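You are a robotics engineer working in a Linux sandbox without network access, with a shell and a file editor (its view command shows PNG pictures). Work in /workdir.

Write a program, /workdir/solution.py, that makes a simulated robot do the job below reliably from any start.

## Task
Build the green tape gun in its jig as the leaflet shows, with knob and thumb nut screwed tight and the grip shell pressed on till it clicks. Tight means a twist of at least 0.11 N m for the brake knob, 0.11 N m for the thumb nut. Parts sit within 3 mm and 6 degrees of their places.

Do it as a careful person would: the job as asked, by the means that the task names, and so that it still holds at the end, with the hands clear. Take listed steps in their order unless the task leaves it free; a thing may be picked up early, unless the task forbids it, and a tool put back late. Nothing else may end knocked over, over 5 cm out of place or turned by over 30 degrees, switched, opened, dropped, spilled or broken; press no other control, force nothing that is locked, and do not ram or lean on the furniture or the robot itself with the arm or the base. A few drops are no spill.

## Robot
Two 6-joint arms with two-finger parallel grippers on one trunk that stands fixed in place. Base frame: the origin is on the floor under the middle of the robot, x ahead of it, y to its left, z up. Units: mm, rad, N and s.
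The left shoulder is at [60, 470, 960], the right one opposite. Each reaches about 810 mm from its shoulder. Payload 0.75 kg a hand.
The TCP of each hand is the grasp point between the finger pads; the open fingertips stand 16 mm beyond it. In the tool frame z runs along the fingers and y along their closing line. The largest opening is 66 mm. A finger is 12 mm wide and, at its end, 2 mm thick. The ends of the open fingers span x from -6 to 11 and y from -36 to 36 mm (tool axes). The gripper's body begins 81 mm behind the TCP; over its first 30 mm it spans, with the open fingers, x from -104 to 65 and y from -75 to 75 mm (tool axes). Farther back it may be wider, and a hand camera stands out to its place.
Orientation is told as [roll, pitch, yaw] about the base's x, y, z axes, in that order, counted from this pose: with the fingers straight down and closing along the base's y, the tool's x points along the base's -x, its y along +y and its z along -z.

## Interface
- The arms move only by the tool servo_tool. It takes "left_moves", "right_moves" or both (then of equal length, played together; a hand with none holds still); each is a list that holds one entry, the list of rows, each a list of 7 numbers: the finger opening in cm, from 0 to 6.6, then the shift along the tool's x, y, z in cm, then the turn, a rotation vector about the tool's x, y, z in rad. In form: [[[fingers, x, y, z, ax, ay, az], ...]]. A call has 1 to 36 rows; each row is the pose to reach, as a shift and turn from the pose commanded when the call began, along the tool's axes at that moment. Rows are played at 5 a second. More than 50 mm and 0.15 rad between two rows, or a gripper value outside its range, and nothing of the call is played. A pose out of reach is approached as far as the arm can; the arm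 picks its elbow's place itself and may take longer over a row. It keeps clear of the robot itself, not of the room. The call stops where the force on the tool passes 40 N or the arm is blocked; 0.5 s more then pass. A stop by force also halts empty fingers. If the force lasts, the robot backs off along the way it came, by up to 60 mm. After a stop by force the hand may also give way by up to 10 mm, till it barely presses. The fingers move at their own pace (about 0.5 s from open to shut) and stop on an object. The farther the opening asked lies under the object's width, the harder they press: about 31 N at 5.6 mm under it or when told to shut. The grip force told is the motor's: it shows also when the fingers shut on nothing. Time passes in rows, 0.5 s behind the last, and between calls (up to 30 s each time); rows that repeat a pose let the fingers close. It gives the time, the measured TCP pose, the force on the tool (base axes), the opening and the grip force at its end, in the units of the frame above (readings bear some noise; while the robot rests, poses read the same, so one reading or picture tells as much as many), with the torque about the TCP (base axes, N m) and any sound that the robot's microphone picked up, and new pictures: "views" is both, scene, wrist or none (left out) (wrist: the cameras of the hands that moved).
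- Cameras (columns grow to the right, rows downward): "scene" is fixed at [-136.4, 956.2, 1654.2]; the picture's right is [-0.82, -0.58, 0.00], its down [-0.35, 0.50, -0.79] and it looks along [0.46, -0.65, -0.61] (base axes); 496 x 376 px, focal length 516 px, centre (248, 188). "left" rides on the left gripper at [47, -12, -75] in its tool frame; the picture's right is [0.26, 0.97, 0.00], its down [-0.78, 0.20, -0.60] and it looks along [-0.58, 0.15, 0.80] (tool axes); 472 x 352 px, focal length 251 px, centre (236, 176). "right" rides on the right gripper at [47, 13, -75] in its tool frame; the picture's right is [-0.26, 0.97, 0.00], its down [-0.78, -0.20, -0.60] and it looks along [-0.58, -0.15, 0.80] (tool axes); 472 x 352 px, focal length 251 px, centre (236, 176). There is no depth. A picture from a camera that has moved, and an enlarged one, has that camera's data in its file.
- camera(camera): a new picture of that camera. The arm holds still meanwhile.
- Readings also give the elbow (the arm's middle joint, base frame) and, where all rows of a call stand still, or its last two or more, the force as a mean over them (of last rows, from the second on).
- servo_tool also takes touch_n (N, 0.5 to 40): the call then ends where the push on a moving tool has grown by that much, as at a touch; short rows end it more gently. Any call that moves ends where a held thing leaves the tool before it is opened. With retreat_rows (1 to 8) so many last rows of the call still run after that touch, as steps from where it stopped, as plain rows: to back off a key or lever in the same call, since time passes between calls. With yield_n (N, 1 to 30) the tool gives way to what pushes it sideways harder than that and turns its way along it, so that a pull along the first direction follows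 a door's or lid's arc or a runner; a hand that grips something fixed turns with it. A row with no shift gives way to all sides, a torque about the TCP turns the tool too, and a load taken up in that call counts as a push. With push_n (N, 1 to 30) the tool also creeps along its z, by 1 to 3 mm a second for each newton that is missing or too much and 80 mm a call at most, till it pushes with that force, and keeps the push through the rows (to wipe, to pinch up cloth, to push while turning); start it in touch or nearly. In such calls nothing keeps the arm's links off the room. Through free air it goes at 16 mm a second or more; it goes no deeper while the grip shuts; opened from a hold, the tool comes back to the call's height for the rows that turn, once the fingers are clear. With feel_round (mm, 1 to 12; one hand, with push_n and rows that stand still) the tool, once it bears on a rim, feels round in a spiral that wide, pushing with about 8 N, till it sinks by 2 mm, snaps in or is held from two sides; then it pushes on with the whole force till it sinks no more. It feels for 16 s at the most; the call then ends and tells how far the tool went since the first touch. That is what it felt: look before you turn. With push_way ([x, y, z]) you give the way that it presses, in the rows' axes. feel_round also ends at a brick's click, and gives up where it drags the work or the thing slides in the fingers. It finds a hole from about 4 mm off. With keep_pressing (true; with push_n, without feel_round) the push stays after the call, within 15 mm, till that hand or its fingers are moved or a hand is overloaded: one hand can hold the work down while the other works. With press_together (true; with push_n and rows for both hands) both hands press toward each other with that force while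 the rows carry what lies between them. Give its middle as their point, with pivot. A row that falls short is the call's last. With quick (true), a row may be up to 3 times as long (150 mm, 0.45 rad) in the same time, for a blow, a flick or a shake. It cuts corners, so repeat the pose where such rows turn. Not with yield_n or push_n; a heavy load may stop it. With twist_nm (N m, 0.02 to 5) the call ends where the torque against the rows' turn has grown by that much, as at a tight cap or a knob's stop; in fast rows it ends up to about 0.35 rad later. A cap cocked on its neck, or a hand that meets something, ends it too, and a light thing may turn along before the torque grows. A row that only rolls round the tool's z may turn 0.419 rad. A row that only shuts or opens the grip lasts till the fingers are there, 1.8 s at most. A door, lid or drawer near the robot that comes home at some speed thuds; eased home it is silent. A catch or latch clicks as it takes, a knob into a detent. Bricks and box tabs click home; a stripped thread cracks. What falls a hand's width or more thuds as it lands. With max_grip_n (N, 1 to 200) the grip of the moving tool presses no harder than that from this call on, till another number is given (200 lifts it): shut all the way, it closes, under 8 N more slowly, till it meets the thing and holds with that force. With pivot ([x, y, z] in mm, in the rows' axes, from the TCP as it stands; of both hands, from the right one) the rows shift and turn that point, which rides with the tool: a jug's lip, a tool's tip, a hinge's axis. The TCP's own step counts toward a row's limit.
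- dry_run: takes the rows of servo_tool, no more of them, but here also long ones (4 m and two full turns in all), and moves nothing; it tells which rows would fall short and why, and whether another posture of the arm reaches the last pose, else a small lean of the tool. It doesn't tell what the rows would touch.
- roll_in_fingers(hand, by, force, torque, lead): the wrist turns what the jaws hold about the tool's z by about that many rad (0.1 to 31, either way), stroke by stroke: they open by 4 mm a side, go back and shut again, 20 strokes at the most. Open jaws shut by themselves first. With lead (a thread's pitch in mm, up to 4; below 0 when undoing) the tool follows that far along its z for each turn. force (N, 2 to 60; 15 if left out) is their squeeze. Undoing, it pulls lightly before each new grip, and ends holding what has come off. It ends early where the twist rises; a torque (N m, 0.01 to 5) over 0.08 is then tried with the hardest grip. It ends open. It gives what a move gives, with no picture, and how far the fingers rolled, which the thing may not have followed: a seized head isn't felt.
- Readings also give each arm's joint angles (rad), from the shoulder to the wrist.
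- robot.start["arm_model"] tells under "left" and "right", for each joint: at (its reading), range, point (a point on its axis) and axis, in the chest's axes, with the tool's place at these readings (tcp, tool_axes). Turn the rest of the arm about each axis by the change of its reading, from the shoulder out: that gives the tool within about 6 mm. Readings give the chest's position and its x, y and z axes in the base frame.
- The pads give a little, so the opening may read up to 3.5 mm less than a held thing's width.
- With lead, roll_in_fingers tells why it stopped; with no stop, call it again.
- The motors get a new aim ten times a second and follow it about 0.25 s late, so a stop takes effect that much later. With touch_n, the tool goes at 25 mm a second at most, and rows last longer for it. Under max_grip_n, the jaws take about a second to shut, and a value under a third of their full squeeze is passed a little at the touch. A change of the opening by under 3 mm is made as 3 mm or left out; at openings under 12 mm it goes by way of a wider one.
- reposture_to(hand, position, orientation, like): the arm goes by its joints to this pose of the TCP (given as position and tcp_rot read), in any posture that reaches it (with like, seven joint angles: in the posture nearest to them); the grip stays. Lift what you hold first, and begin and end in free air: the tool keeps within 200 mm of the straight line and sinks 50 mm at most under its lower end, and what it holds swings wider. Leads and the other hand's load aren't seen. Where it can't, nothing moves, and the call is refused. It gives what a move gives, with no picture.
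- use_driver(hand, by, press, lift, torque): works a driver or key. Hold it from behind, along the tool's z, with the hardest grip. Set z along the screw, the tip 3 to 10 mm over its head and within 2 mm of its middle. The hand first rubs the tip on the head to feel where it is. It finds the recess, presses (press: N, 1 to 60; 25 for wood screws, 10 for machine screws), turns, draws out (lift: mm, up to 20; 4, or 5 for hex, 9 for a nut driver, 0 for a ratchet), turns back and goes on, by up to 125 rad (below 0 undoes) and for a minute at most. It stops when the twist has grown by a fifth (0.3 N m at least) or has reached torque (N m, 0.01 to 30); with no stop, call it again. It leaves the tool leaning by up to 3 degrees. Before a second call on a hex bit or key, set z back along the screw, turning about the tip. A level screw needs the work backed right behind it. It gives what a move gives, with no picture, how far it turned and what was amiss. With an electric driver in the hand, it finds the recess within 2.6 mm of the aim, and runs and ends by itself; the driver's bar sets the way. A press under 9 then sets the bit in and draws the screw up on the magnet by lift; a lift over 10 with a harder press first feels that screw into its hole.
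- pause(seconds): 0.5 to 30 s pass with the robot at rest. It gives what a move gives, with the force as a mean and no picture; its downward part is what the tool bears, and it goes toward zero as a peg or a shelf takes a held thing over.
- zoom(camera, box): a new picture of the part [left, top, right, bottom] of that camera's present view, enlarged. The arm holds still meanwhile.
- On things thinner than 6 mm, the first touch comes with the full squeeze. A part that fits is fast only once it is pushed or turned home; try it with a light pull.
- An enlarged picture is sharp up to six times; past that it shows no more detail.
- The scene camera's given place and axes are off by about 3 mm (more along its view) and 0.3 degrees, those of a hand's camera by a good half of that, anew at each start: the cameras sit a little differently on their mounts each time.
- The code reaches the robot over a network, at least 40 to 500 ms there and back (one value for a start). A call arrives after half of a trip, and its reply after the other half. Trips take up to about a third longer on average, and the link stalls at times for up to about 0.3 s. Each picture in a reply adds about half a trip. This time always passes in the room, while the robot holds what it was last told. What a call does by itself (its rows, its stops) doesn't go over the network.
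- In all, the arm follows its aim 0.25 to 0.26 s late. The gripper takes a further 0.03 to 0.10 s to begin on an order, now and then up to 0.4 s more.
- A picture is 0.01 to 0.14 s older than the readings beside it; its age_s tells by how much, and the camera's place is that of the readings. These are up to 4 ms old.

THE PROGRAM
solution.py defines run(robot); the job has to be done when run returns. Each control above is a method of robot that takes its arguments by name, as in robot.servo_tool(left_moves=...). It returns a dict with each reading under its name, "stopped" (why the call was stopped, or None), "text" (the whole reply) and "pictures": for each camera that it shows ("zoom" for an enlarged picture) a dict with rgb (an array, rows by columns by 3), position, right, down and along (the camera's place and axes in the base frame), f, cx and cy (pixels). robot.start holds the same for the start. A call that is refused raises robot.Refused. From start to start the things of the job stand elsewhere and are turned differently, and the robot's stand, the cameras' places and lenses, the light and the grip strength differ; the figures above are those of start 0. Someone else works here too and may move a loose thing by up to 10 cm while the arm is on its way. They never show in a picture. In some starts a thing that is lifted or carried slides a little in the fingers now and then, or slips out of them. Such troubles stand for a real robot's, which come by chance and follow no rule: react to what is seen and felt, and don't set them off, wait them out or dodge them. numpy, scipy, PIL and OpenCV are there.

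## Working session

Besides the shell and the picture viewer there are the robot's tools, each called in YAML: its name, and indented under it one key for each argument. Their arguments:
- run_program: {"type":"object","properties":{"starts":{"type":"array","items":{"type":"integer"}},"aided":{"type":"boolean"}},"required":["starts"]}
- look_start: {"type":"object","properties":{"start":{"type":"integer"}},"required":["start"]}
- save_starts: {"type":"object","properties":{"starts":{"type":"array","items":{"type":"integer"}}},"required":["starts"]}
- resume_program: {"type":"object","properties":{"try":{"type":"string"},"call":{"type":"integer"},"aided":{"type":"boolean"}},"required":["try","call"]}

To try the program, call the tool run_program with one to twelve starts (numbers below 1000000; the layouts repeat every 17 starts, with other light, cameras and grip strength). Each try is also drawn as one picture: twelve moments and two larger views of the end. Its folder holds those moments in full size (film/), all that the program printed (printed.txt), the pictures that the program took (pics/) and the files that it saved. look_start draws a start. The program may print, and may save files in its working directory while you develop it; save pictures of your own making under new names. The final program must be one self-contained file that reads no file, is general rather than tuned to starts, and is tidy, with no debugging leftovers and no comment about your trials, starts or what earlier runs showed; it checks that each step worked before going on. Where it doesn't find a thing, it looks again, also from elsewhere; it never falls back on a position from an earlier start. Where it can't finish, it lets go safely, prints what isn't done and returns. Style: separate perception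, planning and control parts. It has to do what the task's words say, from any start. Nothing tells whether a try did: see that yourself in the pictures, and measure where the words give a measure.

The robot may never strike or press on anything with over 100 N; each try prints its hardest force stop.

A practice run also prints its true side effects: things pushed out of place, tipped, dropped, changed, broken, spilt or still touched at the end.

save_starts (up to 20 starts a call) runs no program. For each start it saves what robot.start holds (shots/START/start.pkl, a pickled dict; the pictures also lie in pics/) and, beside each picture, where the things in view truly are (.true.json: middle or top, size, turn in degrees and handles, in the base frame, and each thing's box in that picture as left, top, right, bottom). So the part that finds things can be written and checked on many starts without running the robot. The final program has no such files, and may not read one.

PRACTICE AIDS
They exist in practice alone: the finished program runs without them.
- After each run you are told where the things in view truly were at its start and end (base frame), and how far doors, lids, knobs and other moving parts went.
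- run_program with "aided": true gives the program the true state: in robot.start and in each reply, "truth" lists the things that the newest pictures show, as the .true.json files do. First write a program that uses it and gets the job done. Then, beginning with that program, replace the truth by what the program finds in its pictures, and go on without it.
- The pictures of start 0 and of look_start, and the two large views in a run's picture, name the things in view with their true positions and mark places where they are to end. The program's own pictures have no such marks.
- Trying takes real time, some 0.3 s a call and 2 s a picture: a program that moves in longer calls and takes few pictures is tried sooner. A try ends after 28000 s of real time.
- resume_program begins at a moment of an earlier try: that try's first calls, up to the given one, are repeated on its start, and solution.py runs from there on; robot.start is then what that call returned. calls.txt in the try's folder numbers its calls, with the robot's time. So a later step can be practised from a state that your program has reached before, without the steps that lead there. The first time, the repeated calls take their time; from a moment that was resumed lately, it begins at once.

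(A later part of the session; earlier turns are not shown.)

```bash
cd /workdir && cat src/30_fit.py src/37_measure.py src/40_calibration.py
```

```text
# ======================================================================
# Perception: fitting models to the edges in pictures
# ======================================================================


def certainty(mm, degrees):
    """An information matrix from standard deviations along the work's axes."""
    spread = np.r_[np.broadcast_to(mm, 3), np.radians(np.broadcast_to(degrees, 3))]
    return np.diag(1.0 / spread ** 2)


# Shades of each colour against the board's wood: brightness, red over green and
# green over blue, then their spreads (hundredths of a natural logarithm).
SHADES = {
    "wood": [(-75, 0, 4, 47, 3, 8), (-20, 0, 1, 25, 3, 4), (0, 0, 0, 12, 2, 3)],
    "table": [(-114, -27, -42, 23, 4, 3), (-56, -21, -38, 23, 3, 3), (-106, -14, -29, 60, 5, 7)],
    "green": [(-96, -83, 32, 30, 25, 9), (-45, -92, 23, 15, 10, 5), (-20, -55, 12, 25, 18, 9)],
    "red": [(-118, 89, -2, 29, 17, 9), (-117, 68, 14, 18, 12, 5), (-46, 82, -9, 20, 19, 8)],
    "yellow": [(-55, 8, 110, 35, 3, 16), (-19, 7, 90, 17, 3, 18), (10, 4, 40, 20, 3, 15)],
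    "brass": [(-90, 10, 51, 52, 6, 20), (-33, 9, 62, 33, 3, 8), (38, -2, 0, 16, 4, 24)],
    "black": [(-202, -6, -25, 17, 4, 5), (-150, -2, -5, 40, 4, 10), (-99, -13, -25, 49, 3, 3)],
    "rubber": [(-144, -1, 1, 25, 3, 7), (-102, -8, -16, 39, 5, 6), (-65, -12, -25, 21, 2, 3)],
    "white": [(-41, -2, -2, 25, 3, 6), (-2, -6, -13, 15, 2, 3), (21, -9, -19, 18, 2, 4)],
    "felt": [(-65, -9, -11, 25, 3, 4), (3, -8, -15, 22, 4, 5), (21, -10, -16, 9, 2, 2)],
}
TINT_AXES = np.array([[1, 1, 1], [3, -3, 0], [0, 3, -3]], np.float32) / 3
TINT_LOW, TINT_STEP, TINT_COUNT = np.float32([-260, -140, -60]), np.float32([10, 2, 2]), (34, 141, 106)


def colour_tables():
    """For every tint, the log odds of each colour against the board and the table."""
    axes = [low + step * np.arange(count) for low, step, count in zip(TINT_LOW, TINT_STEP, TINT_COUNT)]
    density = {name: 0.0 for name in SHADES}
    for name, shades in SHADES.items():
        for shade in shades:
            bells = [np.exp(-0.5 * ((axis - mean) / spread) ** 2) / spread
                     for axis, mean, spread in zip(axes, shade[:3], shade[3:])]
            density[name] += np.einsum("i,j,k->ijk", *bells).ravel()
    ground = 0.4 * (density["wood"] + density["table"]) + 0.02 * sum(density.values())
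    return {name: np.float32(np.clip(np.log((density[name] + 1e-6) / (ground + 3e-6)), -2, 2)) for name in SHADES}


COLOUR_ODDS = colour_tables()


class Placed:
    """A camera or a body: its pose, and what was believed of it beforehand."""

    def __init__(self, pose, prior=None, mesh=None, name=""):
        self.pose = pose.copy()
        self.expected = pose.copy()
        self.prior = prior
        self.mesh = mesh
        self.name = name
        self.spread = None


class Shot:
    """One picture, with the camera it was taken by."""

    def __init__(self, picture, camera):
        self.height, self.width = picture["rgb"].shape[:2]
        self.f = picture["f"]
        self.middle = np.array([picture["cx"], picture["cy"]]) - 0.5
        self.camera = camera
        self.enlarged = False
        self.log = np.log(picture["rgb"].astype(np.float32) + 18.0)
        self.free = np.ones((self.height, self.width), np.uint8)
        self.blockers = []
        self.fields = {}
        self.wood = None

    def cover(self, solids):
        """Leave out the pixels behind solids given in the camera's frame."""
        for solid in solids:
            for band in zip(solid.rings, solid.rings[1:]):
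                outline = cv2.convexHull(np.round(self.project(np.concatenate(band))).astype(np.int32))
                cv2.fillConvexPoly(self.free, outline, 0)
        size = 2 * int(1.5 + self.f / 200) + 1
        self.free = cv2.erode(self.free, np.ones((size, size), np.uint8))

    def project(self, points):
        """Pixels of points given in the camera's frame."""
        return self.f * points[..., :2] / np.maximum(points[..., 2:], 1.0) + self.middle

    def pixels(self, points):
        """Pixels of points given in the work's frame."""
        return self.project(apply(inverse(self.camera.pose), points))

    def rays(self, pixels):
        pixels = np.asarray(pixels, float)
        return np.concatenate([(pixels - self.middle) / self.f, np.ones(pixels.shape[:-1] + (1,))], -1)

    def inside(self, pixels, margin=3):
        bounded = np.clip(pixels, margin, np.array([self.width, self.height]) - 1 - margin)
        whole = np.round(bounded).astype(int)
        return (bounded == pixels).all(-1) & (self.free[whole[..., 1], whole[..., 0]] > 0)

    def edge_field(self, blur):
        """How surely an edge runs through each pixel, with its direction doubled."""
        if blur not in self.fields:
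            smooth = cv2.GaussianBlur(self.log, (0, 0), 0.9)
            gx, gy = cv2.Sobel(smooth, -1, 1, 0) / 8, cv2.Sobel(smooth, -1, 0, 1) / 8
            xx, yy, xy = (gx * gx).sum(2), (gy * gy).sum(2), (gx * gy).sum(2)
            field = np.dstack([xx - yy, 2 * xy]) * (self.free / (xx + yy + 0.002))[..., None]
            self.fields[blur] = cv2.GaussianBlur(field, (0, 0), blur)
        return self.fields[blur]

    def wood_tint(self, where=True):
        """The tint of the wood in this picture, or None if little of it shows."""
        tints = cv2.blur(self.log, (3, 3)) @ TINT_AXES.T
        woody = (np.abs(tints - [5.0, 0.05, 0.25]) < [0.6, 0.09, 0.11]).all(2) & (self.free > 0) & where
        return np.percentile(tints[woody], [60, 50, 50], axis=0).diagonal() if woody.sum() > 1500 else None

    def tints(self):
        if "tints" not in self.fields:
            self.fields["tints"] = cv2.GaussianBlur(self.log, (0, 0), 0.8) @ TINT_AXES.T - np.float32(self.wood)
        return self.fields["tints"]

    def colour_odds(self, colour):
        """For each pixel, the log odds of that colour against the background."""
        if colour not in self.fields:
            cells = np.round((100 * self.tints() - TINT_LOW) / TINT_STEP).astype(int)
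            cells = np.ravel_multi_index(np.moveaxis(cells, -1, 0), TINT_COUNT, mode="clip")
            self.fields[colour] = COLOUR_ODDS[colour][cells] * self.free
        return self.fields[colour]

    def sweep(self, image, points, centres):
        """The image's values at the points, shifted by each of the centres (camera's frame)."""
        x, y, z = np.float32(centres).T[:, :, None] + np.float32(points).T[:, None]
        z = np.float32(self.f) / np.maximum(z, 1)
        return cv2.remap(image, x * z + np.float32(self.middle[0]), y * z + np.float32(self.middle[1]), cv2.INTER_LINEAR)

    def edge_normals(self, points, tangents):
        """Pixels and doubled normals of edge points given in the camera's frame."""
        pixels = self.project(points)
        dx, dy = np.moveaxis(unit(self.project(points + 0.1 * tangents) - pixels), -1, 0)
        return pixels, np.stack([dy * dy - dx * dx, -2 * dx * dy], -1)

    def relative(self, body):
        return inverse(self.camera.pose) @ body.pose

    def sample(self, image, pixels, border=cv2.BORDER_CONSTANT):
        places = pixels.reshape(len(pixels), -1, 2).astype(np.float32)
        values = cv2.remap(image, places, None, cv2.INTER_LINEAR, borderMode=border)
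        return values.reshape(pixels.shape[:-1] + image.shape[2:])


def cast(shot, rays, bodies):
    """Depth, body and colour of the first surface along each ray."""
    depth = np.full(len(rays), np.inf)
    owner = np.full(len(rays), -1)
    colour = np.zeros(len(rays), int)
    directions = unit(rays)
    for number, body in enumerate(bodies):
        pose, mesh = shot.relative(body), body.mesh
        centre = apply(pose, mesh.centre)
        near = np.flatnonzero(centre @ centre - np.maximum(directions @ centre, 0) ** 2 < mesh.radius ** 2)
        if not len(near):
            continue
        a, b, c = apply(pose, mesh.corners)[mesh.triangles].transpose(1, 0, 2)
        walls = np.array([np.cross(b, a), np.cross(c, b), np.cross(a, c)])
        volume = (walls[0] * c).sum(1)
        facing = np.flatnonzero(volume > 0)
        walls = walls[:, facing]
        some = rays[near].astype(np.float32)
        hit = some @ walls[0].T.astype(np.float32) >= 0
        hit &= some @ walls[1].T.astype(np.float32) >= 0
        hit &= some @ walls[2].T.astype(np.float32) >= 0
        ray, face = np.nonzero(hit)
        reach = volume[facing][face] / np.maximum((rays[near][ray] * walls.sum(0)[face]).sum(1), 1e-9)
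        order = np.argsort(-reach)
        ray, face, reach = near[ray[order]], facing[face[order]], reach[order]
        nearer = reach < depth[ray]
        ray = ray[nearer]
        depth[ray], owner[ray], colour[ray] = reach[nearer], number, mesh.colours[face[nearer]]
    return depth, owner, colour


def visible_edges(shot, body, others, spacing=5.0, limit=450):
    """Indices of the body's edge points that show in the shot, and their spacing in pixels."""
    pose, mesh = shot.relative(body), body.mesh
    ids = mesh.edges_facing(inverse(pose)[:3, 3])
    points = apply(pose, mesh.points[ids])
    pixels = shot.project(points)
    keep = shot.inside(pixels) & (points[:, 2] > 20)
    ids, points, pixels = ids[keep], points[keep], pixels[keep]
    while True:
        cells = (pixels // spacing).astype(int) @ [1, 1000]
        kept = np.unique(cells, return_index=True)[1]
        if len(kept) <= 2 * limit:
            break
        spacing *= 1.3
    ids, points = ids[kept], points[kept]
    depth = cast(shot, points / points[:, 2:], [body] + shot.blockers + [b for b in others if b is not body])[0]
    return ids[depth > points[:, 2] - 1.2], spacing


class Trace:
    """The picture's edges found beside a body's projected edge points."""

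    PEAKS = 4

    def __init__(self, shot, body, others, reach, limit=450):
        self.shot, self.body = shot, body
        self.ids, self.spacing = visible_edges(shot, body, others, limit=limit)
        self.points = body.mesh.points[self.ids]
        self.support = np.zeros(len(self.ids))
        if not len(self.ids):
            return
        pose = shot.relative(body)
        self.pixels = shot.project(apply(pose, self.points))
        along = unit(shot.project(apply(pose, self.points + 0.1 * body.mesh.tangents[self.ids])) - self.pixels)
        self.across = along[:, ::-1] * [1, -1]
        steps = np.arange(-int(reach) - 3, int(reach) + 4)
        line = self.pixels[:, None] + steps[:, None] * self.across[:, None]
        band = line[:, :, None] + np.array([-2.0, -1.0, 0.0, 1.0, 2.0])[:, None] * along[:, None, None]
        profile = shot.sample(shot.log, band, cv2.BORDER_REPLICATE).mean(2)
        slope = gaussian_filter1d(profile, 1.0, axis=1, order=1)
        grey = slope.mean(2)
        strength = np.sqrt(grey ** 2 + 2.0 * ((slope - grey[..., None]) ** 2).sum(2))
        left, mid, right = strength[:, :-2], strength[:, 1:-1], strength[:, 2:]
        peak = (mid > left) & (mid >= right) & shot.inside(line[:, 1:-1], 1)
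        offset = steps[1:-1] + 0.5 * (left - right) / np.minimum(left - 2 * mid + right, -1e-9)
        weight = peak * mid ** 2 / (mid ** 2 + 0.035 ** 2)
        rank = np.argsort(-weight * np.exp(-0.5 * (steps[1:-1] / reach) ** 2), axis=1)[:, :self.PEAKS]
        self.weights = np.take_along_axis(weight, rank, 1)
        self.offsets = np.clip(np.take_along_axis(offset, rank, 1), -reach - 3, reach + 3)
        self.equations(1.0)

    def equations(self, blur):
        """Weighted residuals (pixels) and their gradients by the body's place."""
        shot = self.shot
        world = apply(self.body.pose, self.points)
        local = apply(inverse(shot.camera.pose), world)
        moved = ((shot.project(local) - self.pixels) * self.across).sum(1)
        misses = self.offsets - moved[:, None]
        odds = self.weights * np.exp(-0.5 * (misses / blur) ** 2)
        total = odds.sum(1)
        self.support = total / (total + 0.15)
        residual = (odds * misses).sum(1) / (total + 1e-12)
        depth = np.maximum(local[:, 2:], 1.0)
        slope = np.c_[self.across, -(self.across * local[:, :2]).sum(1, keepdims=True) / depth] * shot.f / depth
        return world, slope @ shot.camera.pose[:3, :3].T, residual, self.support


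def adjust(traces, blurs):
    """Move every camera and body that has a prior so that the edges agree."""
    traces = [t for t in traces if len(t.ids)]
    free = list({id(n): n for t in traces for n in (t.body, t.shot.camera) if n.prior is not None}.values())
    slots = {id(n): slice(6 * i, 6 * i + 6) for i, n in enumerate(free)}
    for blur in blurs:
        normal, pull = np.zeros((6 * len(free),) * 2), np.zeros(6 * len(free))
        for node in free:
            normal[slots[id(node)], slots[id(node)]] = node.prior
            pull[slots[id(node)]] = node.prior @ difference(node.expected, node.pose)
        for trace in traces:
            world, slope, residual, weight = trace.equations(blur)
            rows = np.zeros((len(world), len(pull)))
            for node, sign in ((trace.body, 1), (trace.shot.camera, -1)):
                if id(node) in slots:
                    rows[:, slots[id(node)]] = sign * np.c_[slope, np.cross(world - node.pose[:3, 3], slope)]
            weighted = rows * (weight / (2.0 + blur ** 2))[:, None]
            normal += weighted.T @ rows
            pull += weighted.T @ residual
        if not free:
            return
        step = np.linalg.solve(normal, pull)
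        for node in free:
            node.pose = nudged(node.pose, step[slots[id(node)]])
    for node in free:
        node.spread = np.linalg.inv(normal)[slots[id(node)], slots[id(node)]]


def fit(shots, bodies, others=(), reach=10.0, limit=450):
    """Fit from coarse to fine; returns the last traces."""
    everything = list(bodies) + [b for b in others if b not in bodies]
    while True:
        traces = [Trace(s, b, everything, reach, limit) for s in shots for b in bodies]
        last = reach <= 3.0
        adjust(traces, np.geomspace(reach / 2, 0.8 if last else reach / 4.5, 5))
        if last:
            return traces
        reach = max(reach / 2, 3.0)


def swing_camera(shot, bodies, degrees):
    """Turn a roughly known camera to where most of the bodies' edges match."""
    points, tangents = [], []
    for body in bodies:
        ids, pose = visible_edges(shot, body, bodies, limit=200)[0], shot.relative(body)
        points.append(apply(pose, body.mesh.points[ids]))
        tangents.append(body.mesh.tangents[ids] @ pose[:3, :3].T)
    points, tangents = np.concatenate(points), np.concatenate(tangents)
    if len(points) < 20:
        return
    middle = unit(unit(points).mean(0))
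    across = unit(np.cross([0, 1, 0], middle))
    axes = np.array([across, np.cross(middle, across), middle])
    for span, step, blur in ((degrees, 0.8, 2.5), (0.8, 0.27, 1.0)):
        steps = np.arange(-span, span + 0.01, step)
        turns = Rotation.from_rotvec(grid(steps, steps, steps[::2]) @ axes, degrees=True).as_matrix()
        turns = turns.astype(np.float32)
        normals = shot.edge_normals(points, tangents)[1]
        pixels = shot.project(points.astype(np.float32) @ turns.transpose(0, 2, 1))
        turn = turns[(shot.sample(shot.edge_field(blur), pixels) * normals).sum((1, 2)).argmax()]
        points, tangents = points @ turn.T, tangents @ turn.T
        shot.camera.pose = shot.camera.pose @ rigid(rotation(-rotation_vector(turn)))


def support_of(traces):
    """The share of the traced edge points that found an edge; zero if there are hardly any."""
    support = np.concatenate([trace.support for trace in traces])
    return support.mean() if len(support) > 8 else 0.0
# ======================================================================
# Perception: measuring a part from close by
# ======================================================================

Match = namedtuple("Match", "pose support score")


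def is_sure(match):
    return match.support > 0.5 and match.score > 0


def refit(part, pose, shots, others, spread, reach=14):
    """The part's pose near the given one; the cameras give a little so that their views can agree."""
    body = Placed(pose, spread, part.mesh, part.name)
    cameras = [shot.camera for shot in shots if not shot.enlarged]
    for camera in cameras:
        camera.expected, camera.prior = camera.pose, certainty(0.3, 0.02)
    fit([shot for shot in shots if not shot.enlarged], [body], others, reach, 200)
    traces = fit(shots, [body], others, 5, 300)
    score = appraise(part, body, shots, others)[0]
    for camera in cameras:
        camera.pose, camera.prior = camera.expected, None
    supports = [support_of([trace for trace in traces if trace.shot.camera is camera]) for camera in cameras]
    return Match(body.pose, min(filter(None, supports), default=0.0), score / part.mesh.radius / len(shots))


def best_match(matches):
    return max(matches, key=lambda match: match.score)


def measure_lying(part, pose, shots, others):
    """A part that should lie at the pose, though it may be the other way up or a little off."""
    matches = [refit(part, pose, shots, others, certainty(2.5, 3))]
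    matches += [refit(part, body.pose, shots, others, certainty(2.5, 3))
                for body in look_alikes(part, Placed(matches[0].pose))]
    if best_match(matches).support < 0.72:
        body = search_fully(part, shots, apply(pose, part.mesh.centre), others, 18)[2]
        matches.append(refit(part, body.pose, shots, others, certainty(2.5, 3), 6))
    return best_match(matches)


def measure_held(part, hand, held, shots, others):
    """A held part, which may have slid along the fingers or swung between them."""
    matches = [refit(part, hand @ held, shots, others, certainty(2.5, 6))]
    if matches[0].support < 0.72:
        pinch = rigid(None, FINGERTIP - 5 * UP)
        slides = grid(np.arange(-16, 17, 2), [0], np.arange(-12, 21, 2)) @ hand[:3, :3].T
        poses = [hand @ pinch @ rigid(rot_y(swing)) @ inverse(pinch) @ start
                 for start in (held, squared(part, held)) for swing in range(-90, 91, 6)]
        ranked = rank_turns(part, shots, [(pose[:3, :3], apply(pose, part.mesh.centre) + slides) for pose in poses], 2.0)
        matches += [refit(part, rigid(turn, centre - turn @ part.mesh.centre), shots, others, certainty(2.5, 6), 8)
                    for _, turn, centre in ranked[:3]]
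    return best_match(matches)


def squared(part, held):
    """The held part turned about the pinch until its nearest faces lie flat on the pads."""
    closing = held[1, :3]
    faces = [UP, unit(closing * [1, 1, 0])] if part.round else np.eye(3)
    face = max(faces, key=lambda face: abs(face @ closing))
    pinch = rigid(None, FINGERTIP - 5 * UP)
    turn = rotation_between(held[:3, :3] @ face * np.sign(face @ closing), [0, 1, 0])
    return pinch @ rigid(turn) @ inverse(pinch) @ held


def measure_offered(part, pose, shots, others):
    """A part in the other hand, whose place is known to some millimetres only."""
    shifts = grid(*[np.arange(-9, 9.1, 1.5)] * 3)
    centre = apply(pose, part.mesh.centre)
    shift = rank_turns(part, shots, [(pose[:3, :3], centre + shifts)], 2.0)[0][2] - centre
    return best_match(refit(part, shifted(pose, offset), shots, others, certainty(3, 3), 10) for offset in (np.zeros(3), shift))


def measure_seated(part, seat, shots, others):
    """A part that should be on its post, at whatever height."""
    heights = np.outer(np.arange(-2, ENTRY[part.name] - part.seat[2, 3] + 2), UP)
    centre = apply(seat, part.mesh.centre)
    rise = rank_turns(part, shots, [(seat[:3, :3], centre + heights)], 1.6)[0][2] - centre
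    return best_match(refit(part, shifted(seat, offset), shots, others, certainty([0.7, 0.7, 3], 2), 6)
                      for offset in (np.zeros(3), rise))
SIDES = ("left", "right")


def opposite(side):
    return SIDES[1 - SIDES.index(side)]


class Calibration:
    """Where the hands truly are, learnt from what their cameras see of the work.

    The unknowns are the base's place and, for each arm, the joints' zeros,
    their bending under load and the place of the TCP.
    """

    ARM_SPREAD = np.r_[np.radians([1, 1, 1, 2, 2, 2]), np.radians([0, 1.5, 2, 6, 6, 0]), 1.5, 1.5, 1.5]
    SPREAD = np.r_[30, 30, 10, np.radians([0.3, 0.3, 3]), ARM_SPREAD, ARM_SPREAD]
    SCATTER = np.linalg.inv(certainty(1.0, 0.25))

    def __init__(self, start):
        self.linkages = {side: Linkage(side, start) for side in SIDES}
        self.mounts = {side: Placed(CAMERA_MOUNTS[side], certainty(1.5, 0.25)) for side in SIDES}
        self.anchor(rigid(None, [530.0, 0.0, BOARD_TOP]))

    def anchor(self, board):
        """Start afresh from a rough pose of the board in the base frame."""
        self.board = board
        self.values = np.zeros(len(self.SPREAD))
        self.covariance = np.eye(len(self.SPREAD))
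        self.sightings = []

    def _unpack(self, side, values):
        values = (self.values if values is None else values) * self.SPREAD
        own = values[6:].reshape(2, -1)[SIDES.index(side)]
        return inverse(nudged(self.board, values[:6])), own[:6], own[6:12], rigid(None, own[12:])

    @property
    def base(self):
        return self._unpack(SIDES[0], None)[0]

    def tool(self, side, joints, values=None):
        base, zeros, bending, tip = self._unpack(side, values)
        linkage = self.linkages[side]
        return base @ linkage.forward(joints + zeros + bending * linkage.loads(joints)) @ tip

    def joints(self, side, poses, near=None):
        """The readings at which the hand truly has these poses."""
        base, zeros, bending, tip = self._unpack(side, None)
        linkage = self.linkages[side]
        joints = linkage.solve(inverse(base) @ poses @ inverse(tip), near) - zeros
        return joints - bending * linkage.loads(joints)

    def _slopes(self, side, joints):
        """Camera poses at the readings, and their twists by each unknown."""
        poses = np.array([self.tool(side, joints, self.values + step) @ self.mounts[side].pose
                          for step in np.r_[np.zeros((1, len(self.values))), 1e-3 * np.eye(len(self.values))]])
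        turn = poses[1:, ..., :3, :3] @ np.swapaxes(poses[0, ..., :3, :3], -1, -2)
        twists = np.concatenate([poses[1:, ..., :3, 3] - poses[0, ..., :3, 3], turn[..., [2, 0, 1], [1, 2, 0]]], -1)
        return poses[0], np.moveaxis(twists, 0, -1) / 1e-3

    def camera(self, side, joints):
        pose, slopes = self._slopes(side, joints)
        return Placed(pose, np.linalg.inv(slopes @ self.covariance @ slopes.T + 2 * self.SCATTER))

    def learn(self, side, joints, camera):
        """Take in a camera whose pose was fitted to the work."""
        seen = np.linalg.inv(camera.spread) - camera.prior + certainty(100, 30)
        pose = nudged(camera.pose, np.linalg.solve(seen, camera.prior @ difference(camera.pose, camera.expected)))
        self.sightings.append((side, joints, pose, np.linalg.inv(np.linalg.inv(seen) + self.SCATTER)))
        for _ in range(3 if len(self.sightings) < 12 else 1):
            self._solve()

    def _solve(self):
        normal, pull = np.eye(len(self.values)), -self.values
        for side in SIDES:
            own = [s[1:] for s in self.sightings if s[0] == side]
            if not own:
                continue
            poses, slopes = self._slopes(side, np.array([s[0] for s in own]))
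            for (_, seen, weight), pose, slope in zip(own, poses, slopes):
                miss = difference(seen, pose)
                expected = np.linalg.inv(np.linalg.inv(weight) + slope @ self.covariance @ slope.T)
                weight = weight / (1 + miss @ expected @ miss / 25)
                normal += slope.T @ weight @ slope
                pull = pull + slope.T @ weight @ miss
        self.covariance = np.linalg.inv(normal)
        self.values = self.values + self.covariance @ pull
```

```bash
cd /workdir && cat src/45_scene.py src/60_control.py
```

```text
class Scene:
    """What is known to be where on the table."""

    def __init__(self):
        self.frame = Placed(np.eye(4), certainty([0.6, 0.6, 0.05], [0.03, 0.03, 0.5]), FRAME_MESH, "frame")
        self.fixed = [Placed(np.eye(4), None, BOARD_MESH, "board"), self.frame]
        self.bodies = {body.name: body for body in self.fixed}
        self.clutter = np.zeros((0, 3))

    def put(self, part, pose):
        self.bodies[part.name] = Placed(pose, None, part.mesh, part.name)

    def seat(self, part):
        """The part's place on the frame, which has a little play in its jig."""
        return self.frame.pose @ part.seat

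    def others(self, name=None):
        return [body for body in self.bodies.values() if body.name != name]

    def clouds(self, without=None):
        """Points on everything that stands above the table and the board."""
        clouds = [apply(body.pose, body.mesh.cloud) for body in self.others(without) if body.name != "board"]
        return clouds + [BOARD_MESH.cloud[BOARD_MESH.cloud[:, 2] > 1], self.clutter]

    def note_surroundings(self, shots):
        """Find the leaflet, which the search for parts has to leave out."""
        leaflet = find_leaflet(shots)
        if leaflet is not None:
            self.bodies[leaflet.name] = leaflet

    def note_clutter(self, shots):
        """Put walls round the unknown things that stand beside the board."""
        plan = find_clutter(shots, self.others())
        plan[np.ix_(np.abs(PLAN_X) < BOARD[0] / 2 + 25, np.abs(PLAN_Y) < BOARD[1] / 2 + 25)] = 0
        plan[PLAN_X < 0] = 0
        rows, columns = np.nonzero(plan - cv2.erode(plan, disc(3)))
        outline = np.c_[PLAN_X[rows], PLAN_Y[columns]]
        self.clutter = np.concatenate([level(outline, z) for z in np.arange(TABLE_TOP, 80, 6)])


class Eyes:
    """Takes pictures with the hands' cameras and works out where they were taken from."""

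    def __init__(self, robot, calibration, scene):
        self.robot, self.calibration, self.scene = robot, calibration, scene
        self.woods = {side: np.array([5.0, 0.05, 0.25]) for side in SIDES}

    def picture(self, side):
        return self.robot.camera(camera=side)["pictures"][side]

    def enlarged(self, side, shot, focus, radius):
        """A zoom on the ball round the focus, or None if it fills the picture anyway."""
        size = np.array([shot.width, shot.height])
        half = size / size[1] * max(shot.f * radius / np.linalg.norm(focus - shot.camera.pose[:3, 3]), size[1] / 10)
        if half[1] > 0.38 * size[1]:
            return None
        centre = np.clip(shot.pixels(focus), half, size - half)
        box = np.round(np.r_[centre - half, centre + half]).astype(int).tolist()
        return self.robot.zoom(camera=side, box=box)["pictures"]["zoom"]

    def shot(self, side, picture, camera, width):
        shot = Shot(picture, camera)
        shot.cover([solid.moved(inverse(self.calibration.mounts[side].pose)) for solid in finger_solids(width)])
        shot.wood = self.woods[side]
        return shot

    def register(self, side, joints, shots):
        """Fit the shots' common camera to the board and the frame; True if they showed well."""
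        camera = shots[0].camera
        frame = self.scene.frame.pose
        doubt = np.degrees(np.sqrt(np.trace(np.linalg.inv(camera.prior)[3:, 3:])))
        if doubt > 1:
            swing_camera(shots[0], self.scene.fixed, min(7, 2.5 * doubt))
        traces = fit(shots[:1], self.scene.fixed, self.scene.others(), 8)
        if len(shots) > 1:
            traces = fit(shots, self.scene.fixed, self.scene.others(), 4)
        if support_of(traces) < 0.5 or sum(len(trace.ids) for trace in traces) < 40:
            camera.pose, self.scene.frame.pose = camera.expected, frame
            return False
        self.calibration.learn(side, joints, camera)
        return True

    def orient(self, views):
        """Learn the cameras' mounts and the board's place from a first tour; no shots if it was not found."""
        for side in SIDES:
            own = [(picture, width) for hand, picture, _, width in views if hand == side]
            fit_mount(self.calibration.mounts[side], own)
            tints = [self.shot(side, picture, None, width).wood_tint() for picture, width in own]
            tints = [tint for tint in tints if tint is not None]
            if tints:
                self.woods[side] = np.median(tints, axis=0)
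        board = find_board([self.shot(side, picture, self.calibration.camera(side, joints), width)
                            for side, picture, joints, width in views])
        if board is None:
            return []
        self.calibration.anchor(self.calibration.board @ board)
        shots = self.placed_shots(views)
        return shots if len(self.calibration.sightings) >= len(views) / 2 else []

    def placed_shots(self, views):
        """Shots of a tour's views, each fitted to the work where that shows in it."""
        shots = [self.shot(side, picture, None, width) for side, picture, _, width in views]
        unplaced = list(zip(shots, views))[::-1]
        for _ in range(2):
            for entry in list(unplaced):
                shot, (side, _, joints, _) = entry
                shot.camera = self.calibration.camera(side, joints)
                if self.register(side, joints, [shot]):
                    unplaced.remove(entry)
        for shot in shots:
            shot.camera.prior = None
        return shots

    def has_in_view(self, arm, point):
        x, y, z = apply(inverse(arm.pose @ self.calibration.mounts[arm.side].pose), point)
        return z < 330 and abs(x) < 0.7 * z and abs(y) < 0.62 * z

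    def look(self, arm, focus=None, radius=None, blockers=()):
        """Shots from where the arm is, enlarged round the focus too; tells the arm where it truly is."""
        side = arm.side
        camera = self.calibration.camera(side, arm.joints)
        shots = [self.shot(side, self.picture(side), camera, arm.width)]
        zoom = None if focus is None else self.enlarged(side, shots[0], focus, radius)
        if zoom is not None:
            shots.append(self.shot(side, zoom, camera, arm.width))
            shots[1].enlarged = True
        for shot in shots:
            shot.blockers = list(blockers)
        self.register(side, arm.joints, shots)
        arm.seen_at(camera.pose @ inverse(self.calibration.mounts[side].pose))
        camera.prior = None
        for shot in shots:
            shot.blockers = [body for body in blockers if body.name not in PARTS]
        return shots
# ======================================================================
# Control: soft arms, moved so that their readings arrive where they should
# ======================================================================


FULL_GRIP = 200


def eased(steps):
    """Shares of a move for about so many full steps, starting and ending gently."""
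    speeds = np.r_[0.4, np.ones(max(int(np.ceil(steps - 1.0)), 1)), 0.45, 0.15]
    return np.cumsum(speeds) / speeds.sum()


class Arm:
    """One arm and its gripper.  Poses are true ones, in the work frame."""

    SAG = np.array([0, 32, 32, 0, 0, 0]) / 1000
    FRICTION = np.array([1.7, 15, 8.5, 3, 3.5, 4]) / 1000
    STIFFNESS = np.array([75, 280, 250, 70, 70, 70])

    def __init__(self, robot, side, calibration):
        self.robot, self.side, self.calibration = robot, side, calibration
        self.linkage = calibration.linkages[side]
        self.clicks = 0
        self.note(robot.start)
        self.aim = self.goal = self.joints
        self.sense, self.trim = np.zeros((2, 6))
        self.unsure = True
        self.error = np.eye(4)
        self.opening = WIDEST
        self.part = self.held = self.span = None

    def note(self, reply):
        turn = Rotation.from_euler("xyz", reply[self.side + "_tcp_rot"]).as_matrix() @ TOOL_DOWN
        rough = np.array(reply[self.side + "_joint angles"])[Linkage.MOVING]
        joints = self.linkage.solve(rigid(turn, reply[self.side + "_position"]), rough)
        self.joints = joints if np.abs(joints - rough).max() < 0.03 else rough
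        self.width = reply[self.side + "_grip_width"]
        self.force = np.array(reply[self.side + "_contact_force"])
        self.torque = np.array(reply[self.side + "_wrist_torque"])
        self.reply = reply
        self.clicks += "click" in reply.get("text", "")

    def pose_at(self, joints):
        return self.calibration.tool(self.side, joints) @ self.error

    @property
    def pose(self):
        return self.pose_at(self.joints)

    def seen_at(self, pose):
        self.error = inverse(self.calibration.tool(self.side, self.joints)) @ pose

    def readings_for(self, poses, near=None):
        return self.calibration.joints(self.side, poses @ inverse(self.error), near)

    def jump(self, joints):
        """Go by the robot's own joint move, which also tells exactly what the arm aims at."""
        aim = joints - self.SAG * self.linkage.loads(joints)
        pose = self.linkage.forward(aim)
        self.unsure = False
        self.note(self.robot.reposture_to(
            hand=self.side, position=pose[:3, 3].tolist(), like=np.insert(aim, 2, 0).tolist(),
            orientation=Rotation.from_matrix(pose[:3, :3] @ TOOL_DOWN).as_euler("xyz").tolist()))
        self.aim, self.goal = aim, self.joints
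        self.sense, self.trim = np.zeros((2, 6))

    def subdivided(self, aims, quick):
        """The aims, with more put in wherever a step is longer than a row may be."""
        rows = [self.aim]
        for aim in aims:
            mm, degrees = gap(*self.linkage.forward(np.array([rows[-1], aim])))
            length = max(mm / 42, degrees / 7.5, np.abs(aim - rows[-1]).max() / 0.2) / (2.5 if quick else 1)
            rows.extend(np.linspace(rows[-1], aim, 2 + int(length))[1:])
        return np.array(rows[1:])

    def play(self, aims, **options):
        """Send the aims as rows; returns why the robot stopped early, if it did."""
        aims = self.subdivided(aims, "quick" in options)
        while len(aims):
            moves = inverse(self.linkage.forward(self.aim)) @ self.linkage.forward(aims[:36])
            turns = Rotation.from_matrix(moves[:, :3, :3]).as_rotvec()
            count = np.r_[np.linalg.norm(turns, axis=1) > 2.6, True].argmax()
            rows = np.c_[np.full(len(moves), self.opening), moves[:, :3, 3]] / 10
            self.note(self.robot.servo_tool(**{self.side + "_moves": [np.c_[rows, turns][:count].tolist()]}, **options))
            if self.reply["stopped"]:
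                self.aim = self.goal = self.joints
                self.unsure = True
                return self.reply["stopped"]
            self.aim, aims = aims[count - 1], aims[count:]
        return None

    def follow(self, path, fade=False, fingers_first=False, **options):
        """Lead the readings along the path, allowing for gravity and friction."""
        if self.unsure:
            self.jump(self.joints)
        aims = [self.aim] if fingers_first else []
        for joints, share in zip(path, np.linspace(1, 0, len(path) + 1)[1:]):
            self.sense = np.clip(self.sense + (joints - self.goal) / 0.003, -1, 1)
            self.goal = joints
            aims.append(joints - self.SAG * self.linkage.loads(joints) + self.FRICTION * self.sense
                        + self.trim * (share if fade else 1))
        self.trim = self.trim * (not fade)
        return self.play(aims, **options)

    def sweep(self, stops, speed=30.0):
        """Move by the joints through the stops, at most speed mm to a row."""
        fine = np.concatenate([np.linspace(a, b, 12) for a, b in zip(stops, stops[1:])])
        poses = self.linkage.forward(fine)
        steps = [max(mm, 6 * degrees, 300 * np.abs(turn).max()) / speed + 1e-6
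                 for (mm, degrees), turn in zip(map(gap, poses, poses[1:]), np.diff(fine, axis=0))]
        along = np.r_[0, np.cumsum(steps)]
        return self.follow(np.array([np.interp(eased(along[-1]) * along[-1], along, angles) for angles in fine.T]).T, True)

    def pass_through(self, poses, **options):
        """Move through the poses, as far as they are within reach."""
        path = [self.goal]
        for pose in poses:
            joints = self.readings_for(pose, path[-1])
            if self.linkage.room(joints) < -0.05:
                break
            path.append(joints)
        return self.follow(path[1:], **options) if len(path) > 1 else "out of reach"

    def glide(self, pose, speed=10.0, **options):
        """Move along the straight line to the pose."""
        first = self.pose_at(self.goal)
        mm, degrees = gap(first, pose)
        return self.pass_through([blend(first, pose, share) for share in eased(max(mm, 4 * degrees) / speed)], **options)

    def shift(self, offset, speed=8.0):
        return self.glide(shifted(self.pose_at(self.goal), offset), speed)

    def miss(self, pose):
        return pose[:3, 3] - self.pose[:3, 3]

    def settle(self, pose, way, tolerance):
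        """Come to the pose from the given way, and again with a corrected aim until it is met."""
        stopped = self.glide(pose)
        for _ in range(3):
            miss = self.miss(pose)
            if stopped or np.linalg.norm(miss - 0.7 * (miss @ way) * way) < tolerance:
                break
            joints = self.goal
            self.trim = self.trim + np.clip(0.5 * (joints - self.joints), -0.01, 0.01)
            out = np.nan_to_num(self.readings_for(shifted(pose, 14 * way), joints) - joints)
            back = np.where(out < 0, -1, 1) * np.clip(np.abs(out), [0.007, 0.016, 0.016, 0.014, 0.014, 0.014], 0.05)
            stopped = self.follow([joints + back * share for share in (0.6, 1, 1, 0.65, 0.3, 0.08, 0)])
        return stopped

    def close_in(self, pose, way, distance):
        """Go straight in to the pose from so far out; a hand that arrives beside it backs out and aims again."""
        aim = pose
        for attempt in range(3):
            if attempt:
                self.glide(shifted(aim, distance * way))
            stopped = self.settle(shifted(aim, distance * way), way, 1.6) or self.glide(aim, 6)
            miss = self.miss(pose)
            if stopped or np.linalg.norm(miss) < 2.0:
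                break
            aim = shifted(aim, 0.7 * np.clip(miss, -4, 4))
        return stopped

    def relax(self):
        """Aim at where the arm is, so that it neither presses nor creeps."""
        self.goal, self.sense = self.joints, np.zeros(6)
        self.follow([self.goal])

    def give(self, force):
        """How far the joints give under a force that pushes the fingertips up."""
        tips = self.linkage.forward(self.joints + np.r_[np.zeros((1, 6)), 1e-3 * np.eye(6)]) @ np.r_[FINGERTIP, 1]
        return force * (tips[1:, 2] - tips[0, 2]) / self.STIFFNESS

    def lean(self):
        """The level direction in which a part skids when the hand is merely lowered onto something."""
        moved = self.pose_at(self.joints + self.give(1.0)) - self.pose
        return unit((moved @ np.r_[FINGERTIP, 1])[:3] * [1, 1, 0])

    def bear(self, force):
        """Press straight down on what is under the hand with about so many newtons."""
        return self.follow(np.linspace(self.goal, self.joints - self.give(force), 5)[[1, 2, 3, 4, 4]])

    def feel_for_hole(self):
        self.play([self.aim] * 6, push_n=6, push_way=(-self.pose[2, :3]).tolist(), feel_round=4)
        self.goal, self.unsure = self.joints, True

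    def open_to(self, opening):
        self.opening = float(np.clip(opening, 0, WIDEST))
        for _ in range(3):
            self.play([self.aim], max_grip_n=FULL_GRIP)
            if self.width > self.opening - 4:
                break

    def squeeze(self, force):
        """Shut the fingers until they press with the force."""
        self.opening = 0.0
        for _ in range(4):
            self.play([self.aim], max_grip_n=force)
            if self.reply[self.side + "_finger_force"] > 0.7 * min(force, 22):
                break
```

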